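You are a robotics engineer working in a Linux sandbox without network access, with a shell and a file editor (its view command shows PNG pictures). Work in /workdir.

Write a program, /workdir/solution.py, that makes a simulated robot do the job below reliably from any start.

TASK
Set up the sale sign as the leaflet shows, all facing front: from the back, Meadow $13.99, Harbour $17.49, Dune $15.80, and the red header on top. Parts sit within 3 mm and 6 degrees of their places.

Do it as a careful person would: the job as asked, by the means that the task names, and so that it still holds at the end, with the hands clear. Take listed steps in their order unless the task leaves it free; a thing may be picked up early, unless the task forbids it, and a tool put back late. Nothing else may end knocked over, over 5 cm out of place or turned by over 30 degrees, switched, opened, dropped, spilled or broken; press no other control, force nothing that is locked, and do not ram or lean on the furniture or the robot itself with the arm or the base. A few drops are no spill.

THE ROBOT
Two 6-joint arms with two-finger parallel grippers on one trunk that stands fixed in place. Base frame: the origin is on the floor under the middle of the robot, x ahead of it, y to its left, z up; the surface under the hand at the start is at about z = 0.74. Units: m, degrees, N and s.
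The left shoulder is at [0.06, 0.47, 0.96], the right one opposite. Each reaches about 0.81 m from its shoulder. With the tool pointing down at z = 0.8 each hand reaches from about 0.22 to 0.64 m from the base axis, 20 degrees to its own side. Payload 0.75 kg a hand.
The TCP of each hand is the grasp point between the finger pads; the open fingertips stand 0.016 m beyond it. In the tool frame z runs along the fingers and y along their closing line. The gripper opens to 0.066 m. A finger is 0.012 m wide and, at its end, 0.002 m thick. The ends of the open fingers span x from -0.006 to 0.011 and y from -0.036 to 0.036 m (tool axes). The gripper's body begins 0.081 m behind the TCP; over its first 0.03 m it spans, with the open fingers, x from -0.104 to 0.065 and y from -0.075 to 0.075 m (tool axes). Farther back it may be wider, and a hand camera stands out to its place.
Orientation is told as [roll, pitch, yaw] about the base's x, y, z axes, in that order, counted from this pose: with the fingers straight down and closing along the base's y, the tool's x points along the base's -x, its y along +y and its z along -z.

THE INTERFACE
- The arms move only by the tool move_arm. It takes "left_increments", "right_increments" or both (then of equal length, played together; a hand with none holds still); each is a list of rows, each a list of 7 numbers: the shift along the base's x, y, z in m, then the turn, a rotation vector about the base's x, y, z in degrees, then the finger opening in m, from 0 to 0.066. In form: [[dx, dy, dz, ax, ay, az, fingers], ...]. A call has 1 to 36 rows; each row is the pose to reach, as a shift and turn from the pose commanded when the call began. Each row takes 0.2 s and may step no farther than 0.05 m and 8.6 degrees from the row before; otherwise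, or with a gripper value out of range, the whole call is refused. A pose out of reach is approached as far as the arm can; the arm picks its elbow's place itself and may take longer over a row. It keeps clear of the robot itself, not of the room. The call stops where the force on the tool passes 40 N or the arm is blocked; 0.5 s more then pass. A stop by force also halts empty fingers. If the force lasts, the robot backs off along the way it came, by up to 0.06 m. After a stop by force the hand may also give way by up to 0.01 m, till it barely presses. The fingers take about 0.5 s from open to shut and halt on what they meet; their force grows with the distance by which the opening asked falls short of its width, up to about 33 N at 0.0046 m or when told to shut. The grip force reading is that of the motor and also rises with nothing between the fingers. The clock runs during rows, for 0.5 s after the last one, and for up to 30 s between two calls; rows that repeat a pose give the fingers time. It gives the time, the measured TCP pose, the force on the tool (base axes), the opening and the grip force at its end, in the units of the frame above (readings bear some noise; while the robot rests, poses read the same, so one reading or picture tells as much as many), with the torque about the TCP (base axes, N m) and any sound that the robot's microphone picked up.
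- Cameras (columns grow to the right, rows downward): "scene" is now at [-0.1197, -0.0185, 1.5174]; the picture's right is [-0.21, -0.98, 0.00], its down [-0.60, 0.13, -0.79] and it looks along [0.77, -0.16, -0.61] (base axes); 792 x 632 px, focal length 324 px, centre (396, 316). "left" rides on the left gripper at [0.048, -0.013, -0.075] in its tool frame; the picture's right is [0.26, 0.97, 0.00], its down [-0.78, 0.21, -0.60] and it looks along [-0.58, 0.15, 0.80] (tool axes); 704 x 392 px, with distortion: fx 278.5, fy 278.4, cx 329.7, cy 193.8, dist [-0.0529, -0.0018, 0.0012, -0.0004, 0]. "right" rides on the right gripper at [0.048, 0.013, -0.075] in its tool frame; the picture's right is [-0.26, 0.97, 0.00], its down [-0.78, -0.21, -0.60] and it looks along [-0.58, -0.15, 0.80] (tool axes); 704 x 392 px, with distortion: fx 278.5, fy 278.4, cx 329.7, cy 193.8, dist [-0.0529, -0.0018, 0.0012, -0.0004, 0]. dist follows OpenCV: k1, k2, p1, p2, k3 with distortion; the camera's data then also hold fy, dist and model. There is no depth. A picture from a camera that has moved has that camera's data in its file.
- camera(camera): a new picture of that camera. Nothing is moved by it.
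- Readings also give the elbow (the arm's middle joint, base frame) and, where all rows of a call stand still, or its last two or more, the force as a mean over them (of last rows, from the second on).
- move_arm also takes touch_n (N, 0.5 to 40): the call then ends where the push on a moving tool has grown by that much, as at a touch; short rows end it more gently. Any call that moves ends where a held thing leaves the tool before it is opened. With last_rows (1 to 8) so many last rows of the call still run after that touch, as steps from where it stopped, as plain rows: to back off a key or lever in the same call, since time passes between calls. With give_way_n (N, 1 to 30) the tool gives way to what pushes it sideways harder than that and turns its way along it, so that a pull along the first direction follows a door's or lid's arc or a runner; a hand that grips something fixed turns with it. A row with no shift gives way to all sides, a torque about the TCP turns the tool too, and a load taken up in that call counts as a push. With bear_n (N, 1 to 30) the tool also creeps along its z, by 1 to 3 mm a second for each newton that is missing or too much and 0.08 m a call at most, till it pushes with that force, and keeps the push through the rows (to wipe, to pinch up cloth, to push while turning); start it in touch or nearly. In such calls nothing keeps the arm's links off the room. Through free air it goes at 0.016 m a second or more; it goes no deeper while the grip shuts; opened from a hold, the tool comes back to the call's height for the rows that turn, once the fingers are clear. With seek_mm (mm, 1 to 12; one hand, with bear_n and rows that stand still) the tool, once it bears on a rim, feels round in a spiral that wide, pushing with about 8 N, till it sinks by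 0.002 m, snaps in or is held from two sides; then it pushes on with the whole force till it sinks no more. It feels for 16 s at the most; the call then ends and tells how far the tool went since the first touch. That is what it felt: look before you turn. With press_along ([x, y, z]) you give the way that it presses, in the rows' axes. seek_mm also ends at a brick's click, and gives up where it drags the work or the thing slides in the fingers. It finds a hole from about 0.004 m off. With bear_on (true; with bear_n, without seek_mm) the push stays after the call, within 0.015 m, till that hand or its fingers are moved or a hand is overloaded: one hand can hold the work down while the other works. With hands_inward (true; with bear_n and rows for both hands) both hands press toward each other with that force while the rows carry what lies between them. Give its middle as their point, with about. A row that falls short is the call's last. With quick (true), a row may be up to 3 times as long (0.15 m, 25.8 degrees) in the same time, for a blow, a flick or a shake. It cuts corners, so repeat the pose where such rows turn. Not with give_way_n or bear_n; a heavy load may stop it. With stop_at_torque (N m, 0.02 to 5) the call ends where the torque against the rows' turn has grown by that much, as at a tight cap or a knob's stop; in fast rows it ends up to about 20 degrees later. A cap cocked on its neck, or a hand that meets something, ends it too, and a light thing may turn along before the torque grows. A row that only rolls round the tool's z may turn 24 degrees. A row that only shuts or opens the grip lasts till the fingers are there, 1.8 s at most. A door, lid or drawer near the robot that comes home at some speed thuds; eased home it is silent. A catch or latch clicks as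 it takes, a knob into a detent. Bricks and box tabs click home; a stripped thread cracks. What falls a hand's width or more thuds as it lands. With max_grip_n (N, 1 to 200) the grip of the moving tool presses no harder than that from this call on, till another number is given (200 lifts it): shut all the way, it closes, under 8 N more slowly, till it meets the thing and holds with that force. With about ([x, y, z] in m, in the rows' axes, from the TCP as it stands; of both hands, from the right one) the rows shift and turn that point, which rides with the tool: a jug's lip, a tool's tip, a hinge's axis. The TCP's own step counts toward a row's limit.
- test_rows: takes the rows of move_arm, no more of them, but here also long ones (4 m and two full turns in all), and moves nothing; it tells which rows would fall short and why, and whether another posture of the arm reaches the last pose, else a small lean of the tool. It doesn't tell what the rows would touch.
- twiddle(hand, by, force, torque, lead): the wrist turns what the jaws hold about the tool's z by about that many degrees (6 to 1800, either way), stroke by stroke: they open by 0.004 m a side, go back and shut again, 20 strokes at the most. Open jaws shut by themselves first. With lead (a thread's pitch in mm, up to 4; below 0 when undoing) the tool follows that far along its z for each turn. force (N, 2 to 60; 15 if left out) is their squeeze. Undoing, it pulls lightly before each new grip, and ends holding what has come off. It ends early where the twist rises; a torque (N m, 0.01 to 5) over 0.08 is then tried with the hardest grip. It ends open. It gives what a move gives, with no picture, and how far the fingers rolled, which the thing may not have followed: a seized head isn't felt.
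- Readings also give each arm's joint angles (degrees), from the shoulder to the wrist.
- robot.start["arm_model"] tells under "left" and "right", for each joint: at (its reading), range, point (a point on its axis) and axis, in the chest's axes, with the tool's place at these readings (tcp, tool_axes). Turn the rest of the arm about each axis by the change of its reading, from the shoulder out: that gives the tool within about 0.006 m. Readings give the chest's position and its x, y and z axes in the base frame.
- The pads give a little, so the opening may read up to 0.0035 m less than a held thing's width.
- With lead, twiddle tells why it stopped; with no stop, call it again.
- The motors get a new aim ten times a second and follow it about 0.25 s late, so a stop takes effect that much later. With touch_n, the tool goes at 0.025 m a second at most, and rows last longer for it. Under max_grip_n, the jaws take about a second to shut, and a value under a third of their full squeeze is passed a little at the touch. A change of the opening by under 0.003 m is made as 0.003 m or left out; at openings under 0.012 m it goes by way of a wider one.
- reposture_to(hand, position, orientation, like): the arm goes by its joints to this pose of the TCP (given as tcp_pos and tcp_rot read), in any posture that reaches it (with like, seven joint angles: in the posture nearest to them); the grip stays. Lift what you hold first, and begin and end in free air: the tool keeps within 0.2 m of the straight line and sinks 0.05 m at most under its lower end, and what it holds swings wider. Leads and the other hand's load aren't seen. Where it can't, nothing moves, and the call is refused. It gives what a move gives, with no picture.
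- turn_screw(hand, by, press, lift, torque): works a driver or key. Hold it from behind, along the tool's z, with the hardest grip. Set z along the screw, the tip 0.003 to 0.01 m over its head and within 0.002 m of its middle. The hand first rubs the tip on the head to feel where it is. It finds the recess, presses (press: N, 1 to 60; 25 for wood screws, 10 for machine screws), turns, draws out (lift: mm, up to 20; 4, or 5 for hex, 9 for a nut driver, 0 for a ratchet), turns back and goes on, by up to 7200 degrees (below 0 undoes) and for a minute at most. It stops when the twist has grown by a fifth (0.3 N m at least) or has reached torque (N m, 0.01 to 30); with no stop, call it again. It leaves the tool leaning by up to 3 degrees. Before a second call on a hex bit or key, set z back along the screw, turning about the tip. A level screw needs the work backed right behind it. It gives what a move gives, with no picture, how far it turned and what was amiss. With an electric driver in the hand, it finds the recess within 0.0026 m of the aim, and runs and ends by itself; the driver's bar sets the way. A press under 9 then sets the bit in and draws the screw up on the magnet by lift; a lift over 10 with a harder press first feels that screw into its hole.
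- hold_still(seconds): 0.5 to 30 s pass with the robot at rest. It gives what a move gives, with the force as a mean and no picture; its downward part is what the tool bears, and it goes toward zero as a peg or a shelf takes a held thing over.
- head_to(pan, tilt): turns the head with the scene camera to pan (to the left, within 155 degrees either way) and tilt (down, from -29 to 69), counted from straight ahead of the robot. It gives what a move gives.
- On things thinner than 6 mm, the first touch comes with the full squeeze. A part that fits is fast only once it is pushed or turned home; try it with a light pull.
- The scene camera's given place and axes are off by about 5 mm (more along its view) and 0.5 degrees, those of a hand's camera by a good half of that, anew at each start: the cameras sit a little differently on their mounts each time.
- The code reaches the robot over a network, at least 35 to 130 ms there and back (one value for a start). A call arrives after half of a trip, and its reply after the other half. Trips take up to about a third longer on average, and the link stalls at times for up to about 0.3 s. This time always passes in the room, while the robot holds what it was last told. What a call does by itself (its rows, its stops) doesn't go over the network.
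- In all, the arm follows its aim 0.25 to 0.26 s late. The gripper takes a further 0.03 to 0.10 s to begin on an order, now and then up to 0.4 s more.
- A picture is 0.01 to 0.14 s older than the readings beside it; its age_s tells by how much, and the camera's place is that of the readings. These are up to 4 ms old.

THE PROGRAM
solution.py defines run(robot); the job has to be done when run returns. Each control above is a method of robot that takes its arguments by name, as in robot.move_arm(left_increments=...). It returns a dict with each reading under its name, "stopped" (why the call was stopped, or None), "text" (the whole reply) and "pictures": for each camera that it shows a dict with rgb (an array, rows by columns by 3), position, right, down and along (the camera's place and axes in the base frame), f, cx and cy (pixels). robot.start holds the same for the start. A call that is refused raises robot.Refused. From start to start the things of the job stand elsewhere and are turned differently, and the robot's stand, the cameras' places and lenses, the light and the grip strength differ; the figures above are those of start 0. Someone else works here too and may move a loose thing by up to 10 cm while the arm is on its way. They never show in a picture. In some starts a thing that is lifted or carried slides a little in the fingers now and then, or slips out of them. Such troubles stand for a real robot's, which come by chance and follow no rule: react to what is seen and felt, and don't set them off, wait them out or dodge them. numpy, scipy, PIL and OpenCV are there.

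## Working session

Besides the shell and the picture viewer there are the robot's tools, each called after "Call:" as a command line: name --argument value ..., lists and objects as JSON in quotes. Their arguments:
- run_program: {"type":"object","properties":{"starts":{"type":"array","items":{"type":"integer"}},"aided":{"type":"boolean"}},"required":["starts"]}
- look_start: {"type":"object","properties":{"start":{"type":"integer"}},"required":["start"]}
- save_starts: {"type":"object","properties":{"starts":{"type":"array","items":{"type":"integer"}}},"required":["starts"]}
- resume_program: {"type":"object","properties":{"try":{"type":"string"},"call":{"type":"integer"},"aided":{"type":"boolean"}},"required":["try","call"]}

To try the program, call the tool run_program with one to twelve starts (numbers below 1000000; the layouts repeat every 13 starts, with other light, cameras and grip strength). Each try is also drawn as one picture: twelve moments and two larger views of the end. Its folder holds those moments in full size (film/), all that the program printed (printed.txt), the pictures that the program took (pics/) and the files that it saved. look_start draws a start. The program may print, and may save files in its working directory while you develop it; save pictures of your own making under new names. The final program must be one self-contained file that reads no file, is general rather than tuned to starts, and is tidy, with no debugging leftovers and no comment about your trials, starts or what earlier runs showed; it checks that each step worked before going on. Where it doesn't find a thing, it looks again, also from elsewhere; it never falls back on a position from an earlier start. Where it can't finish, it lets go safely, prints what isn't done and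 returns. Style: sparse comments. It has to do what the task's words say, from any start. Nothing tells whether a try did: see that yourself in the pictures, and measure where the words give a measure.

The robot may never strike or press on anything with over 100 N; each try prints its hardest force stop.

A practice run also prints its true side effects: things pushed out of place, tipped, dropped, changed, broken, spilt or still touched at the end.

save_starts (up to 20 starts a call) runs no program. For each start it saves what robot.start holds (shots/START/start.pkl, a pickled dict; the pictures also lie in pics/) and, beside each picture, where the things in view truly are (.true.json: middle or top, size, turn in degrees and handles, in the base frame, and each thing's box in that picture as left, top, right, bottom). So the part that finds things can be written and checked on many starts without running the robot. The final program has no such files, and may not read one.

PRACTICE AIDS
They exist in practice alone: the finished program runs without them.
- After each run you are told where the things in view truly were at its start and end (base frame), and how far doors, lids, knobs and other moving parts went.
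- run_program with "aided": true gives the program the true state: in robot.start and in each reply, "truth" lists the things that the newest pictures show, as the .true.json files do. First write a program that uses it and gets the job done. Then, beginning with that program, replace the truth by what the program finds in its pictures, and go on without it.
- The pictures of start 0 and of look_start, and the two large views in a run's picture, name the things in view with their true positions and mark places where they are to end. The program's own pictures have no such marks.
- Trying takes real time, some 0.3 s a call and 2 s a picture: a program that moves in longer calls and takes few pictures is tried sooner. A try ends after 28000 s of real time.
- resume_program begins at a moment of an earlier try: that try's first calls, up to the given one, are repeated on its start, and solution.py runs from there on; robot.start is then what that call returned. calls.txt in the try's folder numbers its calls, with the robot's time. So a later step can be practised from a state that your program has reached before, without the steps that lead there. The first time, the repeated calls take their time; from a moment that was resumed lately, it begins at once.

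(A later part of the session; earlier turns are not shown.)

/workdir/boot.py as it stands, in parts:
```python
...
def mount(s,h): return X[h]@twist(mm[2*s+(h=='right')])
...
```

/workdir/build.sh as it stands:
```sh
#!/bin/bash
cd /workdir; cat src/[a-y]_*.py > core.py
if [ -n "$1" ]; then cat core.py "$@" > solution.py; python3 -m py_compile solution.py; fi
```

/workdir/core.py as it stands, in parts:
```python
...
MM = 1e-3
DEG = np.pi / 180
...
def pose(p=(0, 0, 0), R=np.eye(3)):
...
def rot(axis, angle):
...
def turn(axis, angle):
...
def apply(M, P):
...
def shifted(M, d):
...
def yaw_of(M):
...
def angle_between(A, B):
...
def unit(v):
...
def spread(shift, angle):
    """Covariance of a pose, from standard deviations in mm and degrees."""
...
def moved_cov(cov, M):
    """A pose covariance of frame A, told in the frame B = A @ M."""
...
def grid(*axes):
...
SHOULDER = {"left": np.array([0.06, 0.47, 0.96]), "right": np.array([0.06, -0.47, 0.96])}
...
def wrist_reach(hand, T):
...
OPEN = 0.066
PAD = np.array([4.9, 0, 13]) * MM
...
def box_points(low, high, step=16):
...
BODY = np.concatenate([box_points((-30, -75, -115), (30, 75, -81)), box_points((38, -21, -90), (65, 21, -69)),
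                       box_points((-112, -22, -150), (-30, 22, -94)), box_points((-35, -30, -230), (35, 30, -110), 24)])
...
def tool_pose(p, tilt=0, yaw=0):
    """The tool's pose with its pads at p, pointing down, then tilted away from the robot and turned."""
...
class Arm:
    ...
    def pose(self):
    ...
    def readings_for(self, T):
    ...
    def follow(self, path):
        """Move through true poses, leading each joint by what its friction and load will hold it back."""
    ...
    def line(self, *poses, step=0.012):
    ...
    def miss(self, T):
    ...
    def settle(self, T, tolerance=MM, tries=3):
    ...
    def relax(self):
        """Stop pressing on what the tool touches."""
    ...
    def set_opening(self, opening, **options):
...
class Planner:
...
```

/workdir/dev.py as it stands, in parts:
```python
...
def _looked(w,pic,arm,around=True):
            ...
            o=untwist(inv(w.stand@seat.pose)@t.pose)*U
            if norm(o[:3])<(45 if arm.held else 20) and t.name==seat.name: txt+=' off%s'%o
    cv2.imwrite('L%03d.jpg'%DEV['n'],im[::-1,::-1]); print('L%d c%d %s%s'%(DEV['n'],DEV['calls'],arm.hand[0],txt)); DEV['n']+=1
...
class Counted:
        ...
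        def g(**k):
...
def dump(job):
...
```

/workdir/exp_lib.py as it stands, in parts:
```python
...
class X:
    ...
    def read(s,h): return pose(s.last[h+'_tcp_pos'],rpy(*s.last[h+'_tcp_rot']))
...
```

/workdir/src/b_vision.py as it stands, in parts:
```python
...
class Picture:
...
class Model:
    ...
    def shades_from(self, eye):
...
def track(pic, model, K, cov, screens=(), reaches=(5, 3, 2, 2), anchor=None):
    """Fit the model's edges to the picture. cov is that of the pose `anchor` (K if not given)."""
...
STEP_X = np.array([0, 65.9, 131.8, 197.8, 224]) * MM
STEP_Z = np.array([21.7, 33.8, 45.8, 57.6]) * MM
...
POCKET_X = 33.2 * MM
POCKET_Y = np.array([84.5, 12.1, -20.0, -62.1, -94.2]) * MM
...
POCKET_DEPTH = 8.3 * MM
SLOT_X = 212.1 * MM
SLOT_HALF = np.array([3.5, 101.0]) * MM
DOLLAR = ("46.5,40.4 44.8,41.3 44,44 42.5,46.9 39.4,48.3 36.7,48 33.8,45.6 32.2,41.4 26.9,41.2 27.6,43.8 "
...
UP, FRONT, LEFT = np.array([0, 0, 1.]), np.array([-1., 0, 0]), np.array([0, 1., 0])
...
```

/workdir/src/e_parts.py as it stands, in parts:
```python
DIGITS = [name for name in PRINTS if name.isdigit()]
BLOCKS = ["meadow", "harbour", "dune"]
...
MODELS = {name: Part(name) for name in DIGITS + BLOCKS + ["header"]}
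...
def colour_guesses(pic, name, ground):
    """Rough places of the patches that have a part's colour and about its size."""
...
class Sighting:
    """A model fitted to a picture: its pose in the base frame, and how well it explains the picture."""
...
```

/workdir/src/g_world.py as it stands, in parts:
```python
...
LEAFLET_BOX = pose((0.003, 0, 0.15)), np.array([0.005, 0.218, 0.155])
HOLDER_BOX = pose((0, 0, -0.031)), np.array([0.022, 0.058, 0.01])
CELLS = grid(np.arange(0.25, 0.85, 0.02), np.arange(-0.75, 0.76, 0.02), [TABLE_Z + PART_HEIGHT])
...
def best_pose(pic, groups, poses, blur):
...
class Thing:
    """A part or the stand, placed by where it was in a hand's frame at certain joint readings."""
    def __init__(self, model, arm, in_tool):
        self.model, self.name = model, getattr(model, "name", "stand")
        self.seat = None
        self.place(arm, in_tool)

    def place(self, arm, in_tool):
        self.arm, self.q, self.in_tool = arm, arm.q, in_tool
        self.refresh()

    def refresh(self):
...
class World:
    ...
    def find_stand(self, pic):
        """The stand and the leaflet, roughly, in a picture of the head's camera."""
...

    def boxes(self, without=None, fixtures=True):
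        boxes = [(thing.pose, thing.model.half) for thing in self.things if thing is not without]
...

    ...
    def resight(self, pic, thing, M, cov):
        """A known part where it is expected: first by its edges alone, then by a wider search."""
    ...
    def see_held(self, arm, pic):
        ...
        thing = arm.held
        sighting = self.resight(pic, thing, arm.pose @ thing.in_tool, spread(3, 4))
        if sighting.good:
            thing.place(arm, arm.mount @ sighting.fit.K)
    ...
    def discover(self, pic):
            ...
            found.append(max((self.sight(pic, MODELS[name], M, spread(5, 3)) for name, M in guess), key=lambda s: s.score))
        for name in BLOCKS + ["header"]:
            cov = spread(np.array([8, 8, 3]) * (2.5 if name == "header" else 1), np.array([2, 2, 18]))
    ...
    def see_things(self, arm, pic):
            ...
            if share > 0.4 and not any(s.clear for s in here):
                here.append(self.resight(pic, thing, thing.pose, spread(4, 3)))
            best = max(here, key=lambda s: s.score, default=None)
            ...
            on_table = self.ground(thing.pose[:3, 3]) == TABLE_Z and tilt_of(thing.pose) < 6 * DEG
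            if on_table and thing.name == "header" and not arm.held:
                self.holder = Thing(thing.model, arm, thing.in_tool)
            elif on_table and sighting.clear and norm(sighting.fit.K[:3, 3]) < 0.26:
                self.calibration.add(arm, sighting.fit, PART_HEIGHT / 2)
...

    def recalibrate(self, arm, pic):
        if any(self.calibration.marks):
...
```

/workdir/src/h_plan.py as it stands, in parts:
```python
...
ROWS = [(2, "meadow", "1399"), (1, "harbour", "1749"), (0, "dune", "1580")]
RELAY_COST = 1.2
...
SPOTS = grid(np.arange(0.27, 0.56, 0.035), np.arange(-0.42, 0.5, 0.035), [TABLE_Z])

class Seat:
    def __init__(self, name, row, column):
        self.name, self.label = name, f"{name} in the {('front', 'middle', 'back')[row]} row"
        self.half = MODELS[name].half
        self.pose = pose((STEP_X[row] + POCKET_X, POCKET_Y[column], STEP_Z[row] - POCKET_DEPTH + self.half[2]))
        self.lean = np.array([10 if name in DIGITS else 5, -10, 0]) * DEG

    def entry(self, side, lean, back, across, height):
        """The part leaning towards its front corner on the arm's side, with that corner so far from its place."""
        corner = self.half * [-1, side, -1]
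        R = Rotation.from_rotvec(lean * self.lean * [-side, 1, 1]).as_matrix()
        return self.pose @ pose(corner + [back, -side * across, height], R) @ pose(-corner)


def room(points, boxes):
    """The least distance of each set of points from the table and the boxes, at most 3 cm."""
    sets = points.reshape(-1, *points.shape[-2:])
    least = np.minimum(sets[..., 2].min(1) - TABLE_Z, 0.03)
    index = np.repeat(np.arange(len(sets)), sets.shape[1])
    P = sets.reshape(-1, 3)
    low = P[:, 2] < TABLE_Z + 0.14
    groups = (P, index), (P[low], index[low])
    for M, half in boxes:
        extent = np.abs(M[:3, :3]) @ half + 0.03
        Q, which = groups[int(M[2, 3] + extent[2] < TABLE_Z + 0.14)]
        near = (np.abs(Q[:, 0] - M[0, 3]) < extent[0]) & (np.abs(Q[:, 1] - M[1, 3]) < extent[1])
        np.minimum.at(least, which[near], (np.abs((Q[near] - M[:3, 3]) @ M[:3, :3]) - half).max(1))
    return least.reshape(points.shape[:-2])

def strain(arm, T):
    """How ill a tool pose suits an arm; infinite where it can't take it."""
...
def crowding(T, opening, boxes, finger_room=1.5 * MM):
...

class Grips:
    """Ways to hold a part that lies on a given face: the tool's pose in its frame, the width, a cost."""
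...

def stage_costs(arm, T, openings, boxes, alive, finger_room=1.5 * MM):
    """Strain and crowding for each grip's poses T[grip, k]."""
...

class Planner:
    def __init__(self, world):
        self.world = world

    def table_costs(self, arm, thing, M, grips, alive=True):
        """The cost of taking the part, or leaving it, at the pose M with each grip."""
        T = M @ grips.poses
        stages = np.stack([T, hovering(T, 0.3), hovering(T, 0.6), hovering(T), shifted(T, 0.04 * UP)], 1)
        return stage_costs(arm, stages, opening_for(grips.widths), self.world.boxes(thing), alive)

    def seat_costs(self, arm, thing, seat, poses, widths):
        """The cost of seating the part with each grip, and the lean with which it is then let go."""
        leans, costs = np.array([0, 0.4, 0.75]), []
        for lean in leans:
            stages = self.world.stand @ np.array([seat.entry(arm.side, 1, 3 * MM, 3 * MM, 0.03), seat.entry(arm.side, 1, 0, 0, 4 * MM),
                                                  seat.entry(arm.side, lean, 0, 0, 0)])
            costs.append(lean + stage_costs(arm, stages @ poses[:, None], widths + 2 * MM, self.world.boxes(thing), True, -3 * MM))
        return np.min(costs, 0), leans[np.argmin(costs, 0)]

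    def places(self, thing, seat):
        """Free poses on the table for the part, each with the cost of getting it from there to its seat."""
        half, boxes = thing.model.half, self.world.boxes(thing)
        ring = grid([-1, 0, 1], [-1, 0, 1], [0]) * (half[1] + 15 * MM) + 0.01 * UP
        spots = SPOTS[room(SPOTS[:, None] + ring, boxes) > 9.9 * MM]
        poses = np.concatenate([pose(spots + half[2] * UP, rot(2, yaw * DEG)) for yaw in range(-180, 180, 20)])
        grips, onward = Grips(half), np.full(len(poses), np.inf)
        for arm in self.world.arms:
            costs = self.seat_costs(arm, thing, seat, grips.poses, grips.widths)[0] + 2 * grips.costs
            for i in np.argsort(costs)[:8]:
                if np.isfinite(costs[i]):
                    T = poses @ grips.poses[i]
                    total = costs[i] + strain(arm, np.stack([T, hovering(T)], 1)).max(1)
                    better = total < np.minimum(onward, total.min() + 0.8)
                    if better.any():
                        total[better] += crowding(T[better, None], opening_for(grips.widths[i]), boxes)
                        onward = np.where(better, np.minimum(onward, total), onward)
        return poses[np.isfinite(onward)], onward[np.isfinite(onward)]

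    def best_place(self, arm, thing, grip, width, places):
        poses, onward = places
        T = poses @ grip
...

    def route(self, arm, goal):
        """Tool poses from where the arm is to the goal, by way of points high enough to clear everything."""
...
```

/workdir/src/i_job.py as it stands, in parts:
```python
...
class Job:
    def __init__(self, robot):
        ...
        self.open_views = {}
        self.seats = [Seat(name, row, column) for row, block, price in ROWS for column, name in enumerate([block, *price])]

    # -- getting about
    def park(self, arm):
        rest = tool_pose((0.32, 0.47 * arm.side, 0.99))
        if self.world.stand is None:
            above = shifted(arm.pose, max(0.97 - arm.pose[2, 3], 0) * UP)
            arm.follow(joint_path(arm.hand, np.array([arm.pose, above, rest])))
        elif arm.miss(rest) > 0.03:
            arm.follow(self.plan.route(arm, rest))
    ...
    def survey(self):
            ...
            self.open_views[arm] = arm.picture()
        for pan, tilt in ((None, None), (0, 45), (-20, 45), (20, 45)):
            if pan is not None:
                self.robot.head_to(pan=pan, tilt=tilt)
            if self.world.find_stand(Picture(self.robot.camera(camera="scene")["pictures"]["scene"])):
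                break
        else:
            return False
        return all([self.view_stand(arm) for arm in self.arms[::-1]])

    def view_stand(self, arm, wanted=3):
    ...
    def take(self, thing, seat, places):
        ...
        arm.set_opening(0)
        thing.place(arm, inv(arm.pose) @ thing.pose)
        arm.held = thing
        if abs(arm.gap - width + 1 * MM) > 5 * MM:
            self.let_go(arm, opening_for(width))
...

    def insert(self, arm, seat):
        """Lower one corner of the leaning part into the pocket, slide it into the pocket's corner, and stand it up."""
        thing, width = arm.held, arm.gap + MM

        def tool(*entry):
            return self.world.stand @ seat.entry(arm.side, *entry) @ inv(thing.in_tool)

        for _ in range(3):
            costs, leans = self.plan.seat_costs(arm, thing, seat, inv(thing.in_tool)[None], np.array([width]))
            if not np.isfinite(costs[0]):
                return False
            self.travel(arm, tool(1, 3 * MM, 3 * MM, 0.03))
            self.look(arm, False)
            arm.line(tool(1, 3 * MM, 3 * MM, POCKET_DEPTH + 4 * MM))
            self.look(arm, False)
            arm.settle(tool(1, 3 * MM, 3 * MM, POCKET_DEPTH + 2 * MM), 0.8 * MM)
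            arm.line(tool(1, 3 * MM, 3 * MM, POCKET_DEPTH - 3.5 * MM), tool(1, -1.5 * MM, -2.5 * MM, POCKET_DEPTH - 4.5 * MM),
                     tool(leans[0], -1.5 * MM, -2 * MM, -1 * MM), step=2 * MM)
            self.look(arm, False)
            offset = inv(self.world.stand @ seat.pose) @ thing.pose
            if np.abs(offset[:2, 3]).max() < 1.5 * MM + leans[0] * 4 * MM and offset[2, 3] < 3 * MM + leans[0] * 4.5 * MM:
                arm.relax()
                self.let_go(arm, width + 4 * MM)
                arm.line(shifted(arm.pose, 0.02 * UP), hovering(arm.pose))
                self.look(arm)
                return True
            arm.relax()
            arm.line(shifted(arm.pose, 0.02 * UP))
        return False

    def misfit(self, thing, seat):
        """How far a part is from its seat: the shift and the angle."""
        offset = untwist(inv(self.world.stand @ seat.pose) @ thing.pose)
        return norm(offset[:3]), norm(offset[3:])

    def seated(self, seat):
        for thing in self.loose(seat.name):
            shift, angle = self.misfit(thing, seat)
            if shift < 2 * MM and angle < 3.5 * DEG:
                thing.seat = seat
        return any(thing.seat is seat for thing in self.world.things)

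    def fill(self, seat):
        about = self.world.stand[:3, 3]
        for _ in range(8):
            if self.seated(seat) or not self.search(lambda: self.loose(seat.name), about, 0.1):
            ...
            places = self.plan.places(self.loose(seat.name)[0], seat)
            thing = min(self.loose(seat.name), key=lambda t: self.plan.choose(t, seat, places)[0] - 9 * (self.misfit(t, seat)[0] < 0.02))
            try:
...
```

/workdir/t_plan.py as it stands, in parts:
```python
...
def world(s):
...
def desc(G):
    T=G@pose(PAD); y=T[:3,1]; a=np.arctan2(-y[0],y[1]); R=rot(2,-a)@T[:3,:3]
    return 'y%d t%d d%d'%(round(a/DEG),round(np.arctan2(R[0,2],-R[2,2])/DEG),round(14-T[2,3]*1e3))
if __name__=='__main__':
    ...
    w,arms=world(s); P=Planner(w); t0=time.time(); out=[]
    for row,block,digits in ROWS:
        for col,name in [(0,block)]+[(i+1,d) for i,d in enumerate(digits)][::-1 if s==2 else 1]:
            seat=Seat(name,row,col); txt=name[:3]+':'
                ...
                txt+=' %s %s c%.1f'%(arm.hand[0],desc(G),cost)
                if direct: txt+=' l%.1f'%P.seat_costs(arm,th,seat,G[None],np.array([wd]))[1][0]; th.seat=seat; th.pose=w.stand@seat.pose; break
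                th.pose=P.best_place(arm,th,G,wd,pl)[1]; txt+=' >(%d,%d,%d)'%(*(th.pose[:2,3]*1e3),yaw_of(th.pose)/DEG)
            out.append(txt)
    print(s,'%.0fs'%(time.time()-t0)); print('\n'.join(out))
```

```bash
cd /workdir; cp -r src src_v1; python3 - <<'E'
import re
def sub(f,a,b,n=1):
    s=open(f).read(); assert a in s,(f,a[:50]); open(f,'w').write(s.replace(a,b,n))
def between(f,a,b,new):
    s=open(f).read(); i=s.index(a); j=s.index(b,i); open(f,'w').write(s[:i]+new+s[j:])
P='src/h_plan.py'
between(P,'class Seat:','def room(','''class Seat:
    """A part's place on the stand. A lean is a pair of angles: to the front, and to the side of the arm."""

    def __init__(self, name, row=3, column=None):
        self.name, self.half = name, MODELS[name].half
        if name == "header":
            self.label, self.depth, x, y = "the header", SLOT_DEPTH, SLOT_X, 0
            self.entering, self.leans = np.array([8, 1.5]) * DEG, grid(range(8, 21), [0]) * DEG
            self.lean_costs = (self.leans[:, 0] - 10 * DEG) / (3 * DEG)
        else:
            self.label = f"{name} in the {('front', 'middle', 'back')[row]} row"
            self.depth, x, y = POCKET_DEPTH, STEP_X[row] + POCKET_X, POCKET_Y[column]
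            self.entering = np.array([12, 12 if name in DIGITS else 5]) * DEG
            self.leans = np.array([[0, 0], [0, 4], [3, 7], [4, 11], [5, 15], [6, 18]]) * DEG
            self.lean_costs = self.leans.sum(1) / (11 * DEG if name in DIGITS else 7 * DEG)
        self.pose = pose((x, y, STEP_Z[row] - self.depth + self.half[2]))

    def corner(self, side):
        return self.half * [-1, side, -1]

    def entry(self, side, lean, back, across, height):
        """The leaning part with its lowest corner so far from its place, and so far above the rim."""
        corner = self.corner(side)
        R = rot(0, -side * lean[1]) @ rot(1, -lean[0])
        return self.pose @ pose(corner + [back, -side * across, height + self.depth], R) @ pose(-corner)


''')
between(P,'class Grips:','def stage_costs(','''def squared(in_tool):
    """How a part sits in the hand once the closing fingers have aligned it."""
    axes = np.r_[in_tool[:3, :3].T, -in_tool[:3, :3].T]
    R = Rotation.align_vectors([LEFT], [axes[axes[:, 1].argmax()]])[0].as_matrix()
    M = pose(PAD, R) @ pose(-PAD) @ in_tool
    return shifted(M, -M[1, 3] * LEFT)


class Grips:
    """Ways to hold a part that lies on a given face: the tool in its frame when taking it, and once it is squared."""

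    def __init__(self, half, face=np.eye(4), askew=False):
        rows, thin = [], half.min() < 0.01
        skews = np.array([0] if not askew else np.r_[-36:0:4, 4:37:4] if thin else [-20, -10, 10, 20]) * DEG
        for quarter in range(4):
            frame = face @ turn(2, quarter * np.pi / 2)
            hx, hy, hz = np.abs(frame[:3, :3].T @ half)
            alongs = [0, -4] if hx < 0.02 else [0, -18, 18] if hx < 0.03 else [0, -45, 45, -86, 86]
            tilt, depth, along, skew = grid(np.arange(-60, 61, 6) * DEG, np.array([16] if thin else [7, 10, 13]) * MM,
                                            np.array(alongs) * MM, skews).T
            pads = np.c_[along - 3 * MM * np.sin(tilt), 0 * along, hz - depth]
            held = frame @ tool_pose(pads, tilt)
            taken = held @ pose(PAD, rot(0, skew)) @ pose(-PAD) if thin else frame @ tool_pose(pads, tilt, skew)
            width = 2 * hy * np.cos(skew) + (0.01 + 0.04 * np.abs(np.sin(skew)) if thin else 0.01 * np.abs(np.sin(skew)))
            cost = 0.6 * tilt ** 2 + 0.3 * np.maximum(-tilt, 0) + 40 * (depth.max() - depth) + (2 if thin else 15) * np.abs(along)
            free = (np.abs(apply(held, BODY)) - half).max(2).min(1) > 6 * MM
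            rows.append([column[free & (hy < 0.03)] for column in (taken, held, width, cost, 5 * np.abs(skew))])
        self.taken, self.held, self.widths, self.costs, self.skew_costs = map(np.concatenate, zip(*rows))


''')
between(P,'class Planner:','    def route(','''class Planner:
    def __init__(self, world):
        self.world = world

    def table_costs(self, arm, thing, T, widths):
        """The cost of taking the part with the tool at each pose."""
        stages = np.stack([T, hovering(T, 0.3), hovering(T, 0.6), hovering(T), shifted(T, 0.04 * UP)], 1)
        return stage_costs(arm, stages, opening_for(widths), self.world.boxes(thing))

    def seat_costs(self, arm, thing, seat, grips):
        """The cost of seating the part with each grip, and the lean with which it is then let go."""
        boxes = [(M, half - 3 * MM * (half.max() < 0.03)) for M, half in self.world.boxes(thing)]
        openings = 2 * (np.abs(grips[:, :3, 1]) @ seat.half).round(3) + 3 * MM
        least, leans = np.full(len(grips), np.inf), np.zeros((len(grips), 2))
        for lean, cost in zip(seat.leans, seat.lean_costs):
            entering = np.maximum(lean, seat.entering)
            stages = np.array([seat.entry(arm.side, entering, 4 * MM, 4 * MM, 0.022), seat.entry(arm.side, entering, 3 * MM, 3 * MM, -3 * MM),
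                               seat.entry(arm.side, lean, 0, 0, -min(seat.depth, 4 * MM if seat.name == "header" else 1))])
            cost = cost + stage_costs(arm, self.world.stand @ stages @ grips[:, None], openings, boxes, least > cost + 0.3, 0.5 * MM)
            leans[cost < least] = lean
            least = np.minimum(least, cost)
        return least, leans

    def places(self, thing, seat):
        """Free poses on the table for the part, each with the cost of getting it from there to its seat."""
        half, boxes = thing.model.half, self.world.boxes(thing)
        poses = np.concatenate([pose(SPOTS + half[2] * UP, rot(2, yaw * DEG)) for yaw in range(-180, 180, 20)])
        outline = apply(poses, box_points(-half * [1, 1, 0] / MM, half * [1, 1, 0] / MM, 30) + (0.025 - half[2]) * UP)
        poses = poses[(room(outline, boxes) > 0.024) & (outline[..., 0] > 0.25).all(1) & (np.abs(outline[..., 1]) < 0.46).all(1)]
        grips, onward = Grips(half), np.full(len(poses), np.inf)
        for arm in self.world.arms:
            costs = self.seat_costs(arm, thing, seat, grips.held)[0] + 2 * grips.costs
            for i in np.argsort(costs)[:8]:
                if np.isfinite(costs[i]):
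                    T = poses @ grips.held[i]
                    total = costs[i] + strain(arm, np.stack([T, hovering(T)], 1)).max(1)
                    better = total < np.minimum(onward, total.min() + 0.8)
                    if better.any():
                        total[better] += crowding(T[better, None], opening_for(grips.widths[i]), boxes)
                        onward = np.where(better, np.minimum(onward, total), onward)
        return poses[np.isfinite(onward)], onward[np.isfinite(onward)]

    def best_place(self, arm, thing, grip, width, places):
        poses, onward = places
        T = poses @ grip
        costs = onward + strain(arm, np.stack([T, hovering(T)], 1)).max(1) + 0.3 * norm(poses[:, :3, 3] - thing.pose[:3, 3], axis=1)
        order = np.argsort(costs)[:25]
        order = order[np.isfinite(costs[order])]
        if not len(order):
            return np.inf, None
        costs = costs[order] + crowding(np.stack([T[order], hovering(T[order], 0.4)], 1), opening_for(width), self.world.boxes(thing))
        return costs.min(), poses[order[costs.argmin()]]

    def choose(self, thing, seat, places):
        """The best way to take a part: its cost, the arm, the grip, its width, and whether it goes straight to the seat."""
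        M, plans = levelled(thing.pose), [(np.inf, None, None, None, False)]
        for askew in (False, True):
            grips = Grips(thing.model.half, resting(M), askew)
            for arm in self.world.arms:
                taking = grips.costs + grips.skew_costs + self.table_costs(arm, thing, M @ grips.taken, grips.widths)
                able = np.flatnonzero(np.isfinite(taking))
                if len(able):
                    costs = (taking + grips.costs)[able] + self.seat_costs(arm, thing, seat, grips.held[able])[0]
                    i = able[costs.argmin()]
                    plans.append((costs.min(), arm, grips.taken[i], grips.widths[i], True))
                for i in able[np.argsort(taking[able])[:10]]:
                    cost = taking[i] + RELAY_COST + self.best_place(arm, thing, grips.held[i], grips.widths[i], places)[0]
                    plans.append((cost, arm, grips.taken[i], grips.widths[i], False))
            best = min(plans, key=lambda plan: plan[0])
            if best[0] < places[1].min(initial=np.inf) + 3:
                break
        return best

''')
sub(P,"def stage_costs(arm, T, openings, boxes, alive, finger_room","def stage_costs(arm, T, openings, boxes, alive=True, finger_room")
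sub('src/b_vision.py',"SLOT_HALF =","SLOT_DEPTH = 10 * MM\nSLOT_HALF =")
W='src/g_world.py'
sub(W,'np.array([0.022, 0.058, 0.01])','np.array([0.022, 0.06, 0.01])')
between(W,'        for name in BLOCKS + ["header"]:','            known = ','''        for name in BLOCKS:
            cov = spread(np.array([8, 8, 3]), np.array([2, 2, 18]))
''')
sub(W,'''    def boxes(self,''','''    def find_header(self, pic):
        """The upright header, roughly, in a picture of the head's camera."""
        model, found = MODELS["header"], []
        for p in colour_guesses(pic, "header", self.ground):
            places = p + grid(np.arange(-30, 31, 6), np.arange(-30, 31, 6), [0]) * MM
            poses = np.concatenate([pose(places, rot(2, a * DEG)) for a in range(-78, 79, 6)])
            rough, _ = best_pose(pic, model.shades_from(pic.cam[:3, 3] - p), poses, 1)
            cov = spread(np.array([4, 4, 0.5]), np.array([0.3, 0.3, 3]))
            found.append(Sighting(pic, model, track(pic, model, inv(pic.cam) @ rough, cov, (), (2, 2, 2))))
        best = max(found, key=lambda s: s.score, default=None)
        if best and best.likeness > 0.4:
            arm = self.arms[1]
            self.things = [thing for thing in self.things if thing.model is not model] + [Thing(model, arm, inv(arm.pose) @ best.pose)]
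            self.things[-1].doubt = spread(np.array([12, 12, 4]), np.array([1.5, 1.5, 3]))
            self.holder = self.holder or Thing(model, arm, inv(arm.pose) @ best.pose)
            return True
        return False

    def boxes(self,''')
sub(W,'''        self.seat = None
        self.place(arm, in_tool)
''','''        self.seat, self.handled = None, False
        self.place(arm, in_tool)
''')
sub(W,'''        self.arm, self.q, self.in_tool = arm, arm.q, in_tool
''','''        self.arm, self.q, self.in_tool = arm, arm.q, in_tool
        self.doubt = spread(4, 3)
''')
sub(W,"here.append(self.resight(pic, thing, thing.pose, spread(4, 3)))","here.append(self.resight(pic, thing, thing.pose, thing.doubt))")
sub(W,'''            if on_table and thing.name == "header" and not arm.held:
                self.holder = Thing(thing.model, arm, thing.in_tool)
            elif''','''            if thing.name == "header":
                self.holder = self.holder if thing.handled else Thing(thing.model, arm, thing.in_tool)
            elif''')
between(W,'        sighting = self.resight(pic, thing, arm.pose @ thing.in_tool','        if sighting.good:','''        for slip in (1, 3):
            cov = moved_cov(spread(np.array([3 * slip, 1, 3 * slip]), np.array([1.5, 4 * slip, 1.5])), pose(-PAD) @ thing.in_tool)
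            sighting = self.resight(pic, thing, arm.pose @ thing.in_tool, cov)
            if sighting.good:
                break
''')
J='src/i_job.py'
sub(J,"enumerate([block, *price])]","enumerate([block, *price])]\n        self.seats.append(Seat(\"header\"))")
sub(J,'''        for pan, tilt in ((None, None), (0, 45), (-20, 45), (20, 45)):
            if pan is not None:
                self.robot.head_to(pan=pan, tilt=tilt)
            if self.world.find_stand(Picture(self.robot.camera(camera="scene")["pictures"]["scene"])):
                break
        else:
            return False
        return all([self.view_stand(arm) for arm in self.arms[::-1]])
''','''        if not any(map(self.world.find_stand, self.head_views())):
            return False
        any(map(self.world.find_header, self.head_views()))
        return all([self.view_stand(arm) for arm in self.arms[::-1]])

    def head_views(self):
        for arm in self.arms:
            self.park(arm)
        for pan in (-10, -28, 10, 28):
            self.robot.head_to(pan=pan, tilt=40)
            yield Picture(self.robot.camera(camera="scene")["pictures"]["scene"])

    def view(self, thing):
        """Look at a part from the front, with whichever arm gets nearest."""
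        best = (np.inf, None, None)
        for arm in self.arms:
            back, height, tilt, yaw = grid(np.arange(0.02, 0.2, 0.02), [0.07, 0.1], np.array([15, 30]) * DEG, np.arange(-40, 41, 20) * DEG).T
            yaw = yaw + np.arctan2(*(thing.pose[:3, 3] - SHOULDER[arm.hand])[1::-1]) / 2
            T = tool_pose(thing.pose[:3, 3] - back[:, None] * rot(2, yaw)[..., 0] + height[:, None] * UP, tilt, yaw)
            aside = np.arccos(unit(apply(inv(T @ arm.mount), thing.pose[None, :3, 3])[:, 0])[:, 2])
            costs = strain(arm, T) + 3 * back + 2 * aside + 1 - np.cos(yaw - yaw_of(thing.pose))
            for i in np.argsort(costs)[:10]:
                cost = costs[i] + crowding(T[i, None], OPEN, self.world.boxes(), 0.02)
                best = min(best, (cost, arm, T[i]), key=lambda view: view[0])
        _, arm, T = best
        if arm:
            arm.opening = OPEN
            self.travel(arm, T)
        return bool(arm) and thing in self.look(arm).things
''')
sub(J,"        if self.world.stand is None:\n            above = shifted(arm.pose, max(0.97 - arm.pose[2, 3], 0) * UP)\n            arm.follow(joint_path(arm.hand, np.array([arm.pose, above, rest])))\n        elif arm.miss(rest) > 0.03:",
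"        if arm.miss(rest) < 0.03:\n            return\n        if self.world.stand is None:\n            above = shifted(arm.pose, max(0.97 - arm.pose[2, 3], 0) * UP)\n            arm.follow(joint_path(arm.hand, np.array([arm.pose, above, rest])))\n        else:")
sub(J,'''        thing.place(arm, inv(arm.pose) @ thing.pose)
        arm.held = thing
        if abs(arm.gap - width + 1 * MM) > 5 * MM:''','''        thing.place(arm, squared(inv(arm.pose) @ thing.pose))
        arm.held, thing.handled = thing, True
        if not 2 * np.abs(thing.in_tool[1, :3]) @ thing.model.half - 4 * MM < arm.gap < width + 4 * MM:''')
between(J,'    def insert(','    def misfit(','''    def insert(self, arm, seat):
        """Lower one corner of the leaning part into the pocket, slide it into the pocket's corner, and stand it up."""
        thing = arm.held

        def tool(lean, back, across, height):
            return self.world.stand @ seat.entry(arm.side, lean, back * MM, across * MM, height * MM) @ inv(thing.in_tool)

        for attempt in range(6):
            costs, (lean,) = self.plan.seat_costs(arm, thing, seat, inv(thing.in_tool)[None])
            if not np.isfinite(costs[0]):
                return False
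            entering, grip = np.maximum(lean, seat.entering), thing.in_tool
            self.travel(arm, tool(entering, 3.5, 3.5, 22))
            self.look(arm, False)
            arm.line(tool(entering, 3.5, 3.5, 6))
            self.look(arm, False)
            if angle_between(grip, thing.in_tool) > 4 * DEG:
                continue
            arm.settle(tool(entering, 3.5, 3.5, 2.5), 1.5 * MM, 2)
            if seat.name == "header":
                return self.slot_in(arm, seat, tool, entering, lean)
            arm.line(tool(entering, 3.5, 3.5, -4.5), tool(entering, -1.5, -2.5, -5.5), tool(lean, -1.5, -2, -9.5), step=2 * MM)
            self.look(arm, False)
            corner = apply(inv(self.world.stand @ seat.pose) @ thing.pose, seat.corner(arm.side)) - seat.corner(arm.side)
            arm.relax()
            if corner[2] < 4.5 * MM and norm(corner[:2]) < 5 * MM:
                self.let_go(arm, arm.gap + 5 * MM)
                arm.line(shifted(arm.pose, 0.02 * UP), hovering(arm.pose))
                self.look(arm)
                return True
            arm.line(shifted(arm.pose, 0.02 * UP))
        return False

''')
between(J,'    def misfit(','    def fill(','''    def seated(self, seat):
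        for thing in self.loose(seat.name):
            if self.world.misfit(thing, seat) < 1:
                thing.seat = seat
        return any(thing.seat is seat for thing in self.world.things)

''')
sub(J,"(self.misfit(t, seat)[0] < 0.02)","(self.world.misfit(t, seat) < 8)")
sub(W,'''    def recalibrate(''','''    def misfit(self, thing, seat):
        """How far a part is from its seat; 1 is the most that the noise of its last sighting explains."""
        place = self.stand @ seat.pose
        shift, ray = thing.pose[:3, 3] - place[:3, 3], unit(thing.pose[:3, :3] @ apply(inv(thing.in_tool), thing.arm.mount[:3, 3]))
        return max(norm(np.cross(shift, ray)) / (2.2 * MM), abs(shift @ ray) / (4 * MM), angle_between(place, thing.pose) / (4.5 * DEG))

    def recalibrate(''')
s=open('t_plan.py').read()
s=s.replace("G[None],np.array([wd]))[1][0]","inv(squared(inv(G)))[None])[1][0].sum()/DEG if 0 else ' l%d,%d'%tuple((P.seat_costs(arm,th,seat,inv(squared(inv(G)))[None])[1][0]/DEG).round())").replace("txt+=' l%.1f'%P.seat","txt+=P.seat")
s=s.replace("P.best_place(arm,th,G,wd,pl)","P.best_place(arm,th,inv(squared(inv(G))),wd,pl)")
s=s.replace("    for row,block,digits in ROWS:\n        for col,name in [(0,block)]+[(i+1,d) for i,d in enumerate(digits)][::-1 if s==2 else 1]:","    for row,block,digits in ROWS+[(3,'header','')]:\n        for col,name in [(0,block)]+[(i+1,d) for i,d in enumerate(digits)][::-1 if s==2 else 1]:")
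s=s.replace("return 'y%d t%d d%d'%(round(a/DEG),round(np.arctan2(R[0,2],-R[2,2])/DEG),round(14-T[2,3]*1e3))","return 'y%d t%d d%d'%(round(a/DEG),round(np.arctan2(R[0,2],-R[2,2])/DEG),round(14-T[2,3]*1e3))+(' a%d m%d'%(T[1,3]*1e3,np.arccos(min(1,abs(y[0])))/DEG+.5) if T[2,3]>.015 else '')")
s=s.replace("print('\\n'.join(out))","print(' | '.join(out))")
open('t_plan.py','w').write(s)
E
./build.sh; (python3 t_plan.py 0 1 2 > v/p1.txt &  python3 t_plan.py 7 10 11 > v/p2.txt; wait); cat v/p1.txt v/p2.txt
```

```text
0 11s
mea: r y0 t36 d10 c4.8 l5,15 | 1: r y0 t36 d10 c1.9 l0,0 | 3: l y0 t6 d13 c2.6 >(340,104,40) r y0 t30 d13 c1.1 l0,0 | 9: l y-90 t0 d13 c2.0 >(375,69,59) r y0 t24 d10 c0.7 l0,0 | 9: r y90 t36 d10 c1.7 l0,0 | har: r y0 t36 d10 c2.3 l0,0 | 1: l y-90 t0 d13 c1.8 >(340,69,59) r y0 t18 d13 c0.5 l0,0 | 7: l y0 t24 d13 c2.1 >(410,0,-40) r y90 t18 d13 c0.6 l0,0 | 4: l y0 t30 d13 c1.8 >(410,-70,-59) r y90 t6 d13 c0.3 l0,0 | 9: l y0 t6 d13 c1.5 >(375,0,-40) r y90 t6 d13 c0.2 l0,0 | dun: r y90 t24 d10 c0.9 l0,0 | 1: l y0 t12 d13 c1.5 >(375,0,-40) r y90 t6 d13 c0.2 l0,0 | 5: l y-80 t54 d10 c4.4 >(340,-35,-40) r y90 t0 d13 c0.1 l0,0 | 8: l y0 t36 d13 c2.1 >(410,-105,-40) r y90 t0 d13 c0.1 l0,0 | 0: r y90 t0 d13 c0.2 l0,0 | hea: r y85 t36 d-5 a-87 m8 c3.5 l13,0
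1 10s
mea: r y0 t36 d10 c5.3 l5,15 | 1: l y0 t0 d13 c2.5 >(410,104,40) r y0 t36 d10 c1.1 l0,0 | 3: l y0 t12 d13 c2.6 >(375,69,20) r y0 t30 d13 c1.1 l0,0 | 9: l y-90 t0 d13 c1.9 >(375,69,59) r y0 t24 d10 c0.7 l0,0 | 9: r y90 t18 d13 c1.7 l3,7 | har: r y0 t36 d10 c2.2 l0,0 | 1: r y90 t24 d10 c1.2 l0,0 | 7: r y90 t18 d13 c0.6 l0,0 | 4: l y0 t12 d13 c1.7 >(375,0,-40) r y90 t6 d13 c0.3 l0,0 | 9: l y0 t18 d13 c1.6 >(375,0,-40) r y90 t6 d13 c0.2 l0,0 | dun: r y90 t18 d13 c0.8 l0,0 | 1: l y0 t30 d13 c1.8 >(410,-70,-59) r y90 t6 d13 c0.2 l0,0 | 5: l y-80 t54 d7 c4.5 >(340,-35,-40) r y90 t0 d13 c0.1 l0,0 | 8: l y0 t42 d10 c3.0 >(375,-140,-40) r y90 t0 d13 c0.1 l0,0 | 0: r y90 t0 d13 c0.2 l0,0 | hea: r y90 t-24 d-5 a87 m0 c5.2 >(480,-315,-140) r y90 t36 d-5 a-87 m0 c2.8 l13,0
2 8s
mea: r y0 t24 d13 c2.3 >(410,34,20) l y0 t24 d10 c0.8 l0,0 | 9: l y0 t42 d7 c5.0 l6,18 | 9: l y0 t36 d10 c4.3 l5,15 | 3: l y0 t36 d10 c2.1 l3,7 | 1: l y0 t36 d10 c1.3 l0,0 | har: r y0 t6 d13 c1.6 >(305,-35,40) l y-90 t6 d13 c0.3 l0,0 | 9: l y0 t18 d10 c3.4 l6,18 | 4: l y0 t30 d10 c1.5 l0,4 | 7: l y0 t18 d10 c1.3 l0,4 | 1: l y0 t18 d10 c0.8 l0,0 | dun: l y-90 t6 d13 c0.2 l0,0 | 0: r y0 t24 d10 c1.0 l0,0 | 8: l y-90 t18 d13 c0.7 l0,0 | 5: l y0 t12 d13 c0.3 l0,0 | 1: l y-90 t6 d13 c0.3 l0,0 | hea: r y-90 t-36 d-5 a-87 m0 c5.3 >(445,-175,40) l y-90 t36 d-5 a87 m0 c2.9 l14,0
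7 10s
mea: r y0 t30 d10 c5.2 l6,18 | 1: r y0 t36 d10 c2.1 l0,0 | 3: l y-90 t12 d13 c2.5 >(375,104,59) r y0 t30 d13 c1.0 l0,0 | 9: l y-90 t0 d13 c2.0 >(340,104,59) r y0 t24 d10 c0.7 l0,0 | 9: l y0 t12 d13 c2.2 >(410,0,0) r y0 t18 d10 c0.8 l0,0 | har: r y0 t42 d10 c2.4 l0,0 | 1: r y90 t24 d10 c0.8 l0,0 | 7: l y0 t24 d13 c2.0 >(410,0,-40) r y90 t18 d13 c0.6 l0,0 | 4: l y0 t30 d13 c1.9 >(410,-70,-59) r y90 t6 d13 c0.3 l0,0 | 9: l y0 t12 d13 c1.6 >(375,0,-40) r y90 t6 d13 c0.2 l0,0 | dun: r y90 t18 d13 c0.8 l0,0 | 1: l y0 t0 d13 c1.5 >(305,34,-40) r y90 t6 d13 c0.2 l0,0 | 5: l y-90 t30 d13 c1.8 >(410,-70,20) r y90 t0 d13 c0.1 l0,0 | 8: l y-70 t48 d13 c4.6 >(410,-105,59) r y0 t0 d13 c0.0 l0,0 | 0: r y90 t0 d13 c0.1 l0,0 | hea: r y77 t34 d-5 a-87 m24 c5.1 l14,0
10 10s
mea: r y0 t36 d10 c4.5 l5,15 | 1: r y0 t36 d10 c2.3 l0,0 | 3: l y-90 t18 d13 c2.6 >(375,69,80) r y0 t30 d13 c1.1 l0,0 | 9: l y-90 t0 d13 c2.0 >(375,69,59) r y0 t24 d10 c0.7 l0,0 | 9: l y-90 t0 d13 c2.1 >(340,69,59) r y0 t18 d10 c0.7 l0,0 | har: r y90 t42 d10 c2.4 l0,0 | 1: r y90 t30 d10 c0.9 l0,0 | 7: r y90 t18 d13 c0.6 l0,0 | 4: l y0 t36 d13 c2.2 >(410,-105,-40) r y90 t6 d13 c0.3 l0,0 | 9: l y-90 t12 d13 c1.6 >(375,0,0) r y90 t6 d13 c0.2 l0,0 | dun: r y90 t24 d10 c0.9 l0,0 | 1: l y0 t0 d13 c1.4 >(305,34,-40) r y90 t6 d13 c0.2 l0,0 | 5: l y-90 t6 d13 c1.4 >(305,0,0) r y90 t0 d13 c0.1 l0,0 | 8: l y0 t30 d13 c1.7 >(410,-70,-59) r y90 t0 d13 c0.1 l0,0 | 0: r y90 t0 d13 c0.2 l0,0 | hea: r y85 t42 d-5 a-88 m8 c3.5 l12,0
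11 9s
mea: r y0 t36 d10 c4.8 l5,15 | 1: r y0 t36 d10 c1.6 l0,0 | 3: l y-90 t6 d13 c2.4 >(340,104,59) r y0 t30 d13 c1.0 l0,0 | 9: l y-90 t0 d13 c1.9 >(340,104,59) r y0 t24 d10 c0.7 l0,0 | 9: r y90 t36 d10 c1.7 l0,0 | har: r y0 t42 d10 c2.4 l0,0 | 1: r y90 t30 d10 c1.0 l0,0 | 7: l y0 t12 d13 c1.9 >(410,34,-40) r y90 t18 d13 c0.6 l0,0 | 4: l y0 t30 d13 c1.8 >(410,-70,-59) r y90 t6 d13 c0.3 l0,0 | 9: l y0 t0 d13 c1.5 >(305,34,-40) r y90 t6 d13 c0.2 l0,0 | dun: r y0 t18 d13 c0.9 l0,0 | 1: l y0 t6 d13 c1.5 >(375,0,-40) r y90 t6 d13 c0.2 l0,0 | 5: l y-10 t48 d10 c3.4 >(305,-175,-40) r y90 t0 d13 c0.1 l0,0 | 8: l y0 t36 d13 c1.7 >(410,-105,-40) r y90 t0 d13 c0.1 l0,0 | 0: r y90 t0 d13 c0.2 l0,0 | hea: r y94 t-9 d-5 a45 m36 c7.7 >(550,-350,-140) r y90 t36 d-5 a-87 m0 c2.7 l13,0
```

```bash
cd /workdir; cat > t_r4.py <<'E'
from t_plan import *
w,arms=world(0); P=Planner(w); R=arms[1]; th=[t for t in w.things if t.name=='meadow'][0]; seat=Seat('meadow',2,0); g=Grips(seat.half)
c,l=P.seat_costs(R,th,seat,g.held); tk=P.table_costs(R,th,th.pose@g.taken,g.widths)
for i in np.argsort(c)[:16]:
    st=np.array([seat.entry(-1,np.maximum(l[i],seat.entering),4*MM,4*MM,.022),seat.entry(-1,l[i],0,0,-seat.depth)]); T=w.stand@st@g.held[i]
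    print(desc(g.held[i]),'%.0f'%((g.held[i]@pose(PAD))[0,3]*1e3),'seat %.1f'%c[i],l[i]/DEG,'take %.1f grip %.1f'%(tk[i],g.costs[i]),R.readings_for(T)[:,1]/DEG,wrist_reach('right',T)*1e3)
E
python3 t_r4.py
```

```text
y0 t48 d7 -6 seat 2.4 [3. 7.] take inf grip 0.7 [64.04 67.16] [580.62 588.33]
y0 t48 d10 -6 seat 2.5 [3. 7.] take inf grip 0.6 [64.58 67.64] [581.4  588.82]
y0 t48 d7 -2 seat 2.7 [3. 7.] take inf grip 0.7 [64.8  68.25] [583.14 591.07]
y0 t42 d7 -6 seat 2.8 [ 4. 11.] take 1.0 grip 0.6 [61.85 65.27] [579.53 586.87]
y0 t48 d10 -2 seat 2.8 [3. 7.] take inf grip 0.5 [65.35 68.75] [583.92 591.56]
y0 t42 d10 -6 seat 2.9 [ 4. 11.] take 1.2 grip 0.5 [62.41 65.78] [580.37 587.47]
y0 t54 d7 -6 seat 2.9 [3. 7.] take inf grip 0.8 [64.61 66.44] [576.22 581.45]
y0 t42 d7 -2 seat 3.0 [ 4. 11.] take 1.0 grip 0.6 [62.63 66.34] [582.13 589.69]
y0 t54 d7 -2 seat 3.0 [3. 7.] take inf grip 0.8 [65.26 67.32] [578.66 584.12]
y180 t-42 d7 -2 seat 3.1 [ 4. 11.] take inf grip 0.8 [62.45 65.56] [579.27 585.9 ]
y0 t42 d10 -2 seat 3.1 [ 4. 11.] take 1.2 grip 0.4 [63.19 66.87] [582.96 590.28]
y180 t-42 d7 2 seat 3.2 [ 4. 11.] take inf grip 0.8 [63.21 66.59] [581.84 588.69]
y0 t36 d7 -6 seat 3.3 [ 5. 15.] take 0.6 grip 0.5 [60.21 63.88] [579.36 586.1 ]
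y0 t54 d10 -6 seat 3.3 [3. 7.] take inf grip 0.7 [65.16 66.93] [577.09 582.03]
y180 t-42 d10 -2 seat 3.4 [ 4. 11.] take inf grip 0.7 [63.02 66.08] [580.14 586.52]
y0 t36 d10 -6 seat 3.4 [ 5. 15.] take 0.6 grip 0.4 [60.79 64.42] [580.26 586.81]
```

```bash
cd /workdir; cat > e6.py <<'E'
def slot_in(self,arm,seat,tool,entering,lean):
    thing=arm.held; other=self.arms[arm.side>0]
    arm.line(tool(entering,3.5,3.5,-1.5),tool(entering,-2,3.5,-2.5),step=2*MM); self.look(arm,False)
    arm.line(tool(entering,-2,-4,-2.5),step=2*MM); self.look(arm,False)
    arm.line(tool(lean,-1.5,-3,-4),step=2*MM); self.look(arm,False)
    arm.relax(); self.let_go(arm,.012); self.look(arm)
    T=arm.pose
    for k in range(3):
        T=T@pose(PAD)@turn(0,-1.5*DEG)@pose(-PAD); T=shifted(T,(.004,0,0)); print('strain',strain(arm,T))
        if np.isfinite(strain(arm,T)): arm.line(T,step=2*MM); self.look(arm)
    arm.set_opening(.04); arm.line(hovering(arm.pose)); self.look(arm); self.view(thing); return True
Job.slot_in=slot_in
def run(robot):
    job=Job(Counted(robot))
    try:
        print('survey',job.survey()); w=job.world
        job.search(lambda:job.loose('meadow') and job.loose('harbour') and job.loose('dune'),np.array([.55,-.35,0]),.1)
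        print(job.fill(job.seats[0]))
        h=job.loose('header')[0]; print('head',h.pose[:3,3]*1e3,yaw_of(h.pose)/DEG); print(job.view(h),h.pose[:3,3]*1e3,yaw_of(h.pose)/DEG)
        seat=job.seats[-1]; DEV['seat']=seat; places=job.plan.places(h,seat)
        for k in range(2):
            arm,direct=job.take(h,seat,places)
            if direct and job.insert(arm,seat): break
            job.set_down(arm,places)
    finally: dump(job)
E
sed -i 's/for _ in range(8):\n            if self.seated/X/' src/i_job.py; python3 - <<'E'
s=open('/workdir/src/i_job.py').read()
s=s.replace("    def fill(self, seat):\n        about = self.world.stand[:3, 3]\n        for _ in range(8):","    def fill(self, seat):\n        about = self.world.stand[:3, 3]\n        for _ in range(3):")
open('/workdir/src/i_job.py','w').write(s)
s=open('/workdir/dev.py').read()
s=s.replace("(45 if arm.held else 20)","(55 if arm.held else 30)")
open('/workdir/dev.py','w').write(s)
E
./build.sh dev.py e6.py
```

```text
(no output)
```

Call:
run_program --starts '[0]' --aided true

```text
start 0: the program ran to its end; ended at 128 s after 81 calls; force stops 0; side effects: none; picture: runs/012_start0/film.png
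truly, at the start (base frame, m): dune style block middle [0.421, -0.331, 0.754], turned -61.0 degrees; harbour style block middle [0.571, -0.4, 0.754], turned -98.0 degrees; meadow style block middle [0.61, -0.319, 0.754], turned -92.0 degrees; number one cube middle [0.551, 0.14, 0.754], turned -109.0 degrees; number five cube middle [0.698, 0.146, 0.754], turned -67.0 degrees; number eight cube middle [0.639, 0.069, 0.754], turned -117.0 degrees; number zero cube middle [0.504, -0.292, 0.754], turned -84.0 degrees; number one cube middle [0.497, -0.465, 0.754], turned -65.0 degrees; number seven cube middle [0.545, 0.08, 0.754], turned -82.0 degrees; number four cube middle [0.638, 0.156, 0.754], turned -106.0 degrees; number nine cube middle [0.387, 0.057, 0.754], turned -120.0 degrees; number one cube middle [0.415, 0.232, 0.754], turned -61.0 degrees; number three cube middle [0.615, 0.297, 0.754], turned -89.0 degrees; number nine cube middle [0.48, 0.074, 0.754], turned -124.0 degrees; number nine cube middle [0.545, 0.296, 0.754], turned -120.0 degrees; sale header middle [0.677, -0.386, 0.781], turned -95.0 degrees
truly, at the end (base frame, m): dune style block middle [0.421, -0.331, 0.754], turned -61.0 degrees; harbour style block middle [0.571, -0.4, 0.754], turned -98.0 degrees; meadow style block middle [0.636, -0.026, 0.791], turned -90.0 degrees; number one cube middle [0.551, 0.14, 0.754], turned -109.0 degrees; number five cube middle [0.698, 0.146, 0.754], turned -67.0 degrees; number eight cube middle [0.639, 0.069, 0.754], turned -117.0 degrees; number zero cube middle [0.504, -0.292, 0.754], turned -84.0 degrees; number one cube middle [0.497, -0.465, 0.754], turned -65.0 degrees; number seven cube middle [0.545, 0.08, 0.754], turned -82.0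 degrees; number four cube middle [0.638, 0.156, 0.754], turned -106.0 degrees; number nine cube middle [0.387, 0.057, 0.754], turned -120.0 degrees; number one cube middle [0.415, 0.232, 0.754], turned -61.0 degrees; number three cube middle [0.615, 0.297, 0.754], turned -89.0 degrees; number nine cube middle [0.48, 0.074, 0.754], turned -124.0 degrees; number nine cube middle [0.545, 0.296, 0.754], turned -120.0 degrees; sale header middle [0.682, -0.11, 0.819], turned -90.0 degrees
5326361520713
    mv r n15 to [ 571 -397  865] err [ 0.7  1.5 -0.9] 0.2deg q [ 8 29 -2  0 46  8]
L15 c55 r [hea har]
True [ 669.2 -390.6  783.3] -5.03458132035675
  -- take c55
    mv r n20 to [ 655 -502  875] err [-0.1 -0.4 -0.3] 0.1deg q [-13  59 -56  32  86 -96]
L16 c57 r [hea har]
    mv r n4 to [ 663 -493  839] err [0.5 0.3 1.4] 0.1deg q [-12  63 -58  32  83 -97]
    mv r n3 to [ 665 -483  812] err [ 0.8 -0.3  1. ] 0.4deg q [-11  65 -56  32  80 -98]
    mv r n4 to [ 665 -484  852] err [ 1.2 -0.7  2.7] 0.2deg q [-11  63 -61  32  85 -95]
L17 c62 r Hhea 0.92/0.95 G[  0.3 -89.6  19.7] y89.5 r0.1 t26.9 gap4.8 [har]
  -- insert c62
    mv r n22 to [ 665 -204  887] err [-1.  -1.4 -0.3] 0.3deg q [ 17  60 -59  26  69 -78]
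L18 c64 r S0.85/842 Hhea 0.95/0.97 G[  0.3 -89.7  20.1] y89.7 r0.4 t27.0 gap4.8 [] off[ -7.1   0.7  32.9   1.2 -13.3  -0.5]
    mv r n2 to [ 667 -203  872] err [-0.4  0.2 -1. ] 0.4deg q [ 17  62 -62  27  69 -78]
L19 c66 r S0.84/766 Hhea 0.88/0.90 G[  0.3 -89.6  19.2] y89.7 r0.4 t27.4 gap4.8 [] off[ -5.6   2.2  17.1   0.8 -13.2  -0.1]
    mv r n1 to [ 667 -202  868] err [0.3 0.6 0.5] 0.2deg q [ 16  64 -64  27  70 -79]
    mv r n6 to [ 662 -202  863] err [ 1.8 -1.3  1.6] 0.6deg q [ 16  60 -56  28  65 -80]
L20 c69 r S0.85/723 Hhea 0.87/0.97 G[  0.4 -89.7  17.8] y89.8 r0.6 t28.2 gap4.8 [] off[ -7.1   1.1  11.6   0.7 -13.4  -0.8]
    mv r n4 to [ 662 -210  861] err [0.6 2.2 0.7] 0.5deg q [ 16  59 -54  29  64 -82]
L21 c71 r S0.86/726 Hhea 0.85/0.97 G[  0.3 -89.6  17.8] y90.1 r0.7 t28.2 gap4.8 [] off[ -8.6  -2.4  10.9   1.7 -13.6  -0.3]
    mv r n2 to [ 662 -207  860] err [0.6 1.  3.2] 0.5deg q [ 16  60 -56  27  66 -81]
L22 c73 r S0.85/711 Hhea 0.86/0.97 G[  0.3 -89.7  17.2] y90.3 r0.6 t27.7 gap4.8 [] off[ -9.1  -2.   10.6   0.7 -13.2  -0.2]
L23 c76 r S0.82/627 []
strain inf
strain inf
strain inf
    mv r n6 to [ 654 -227  917] err [-0.1 -0.1 -2.5] 0.1deg q [ 14  54 -53  27  71 -80]
L24 c79 r S0.86/726 [hea] off[  6.5  -2.1  -0.7  -5.5 -15.   -2. ]
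    mv r n17 to [ 570 -145  906] err [1.8 1.8 0.1] 0.6deg q [ 34  46 -40  -3  68  22]
L25 c81 r S0.95/785 [8]
left off [ 0.2 -0.1  0.2 -1.1  0.4  1.9] gain [ 0. -0. -0.  0.  0.  0.] shift [ 0.1  0.2 -0.2]
right off [ 0.5  0.1  0.  -1.8  1.3 -2. ] gain [-0.1  0.2  0.1  0.1  0.  -0. ] shift [-1.2  0.6 -0.7]
stand [ 466.5 -112.3   -0. ]
hea(685,-114,822,-2) mea(631,-27,791,0) 4(633,153,753,-16) 8(634,67,754,-28) 5(695,143,752,23) 0(500,-293,754,5) 1(491,-466,755,25) har(565,-400,751,-8) dun(417,-333,752,29)
```

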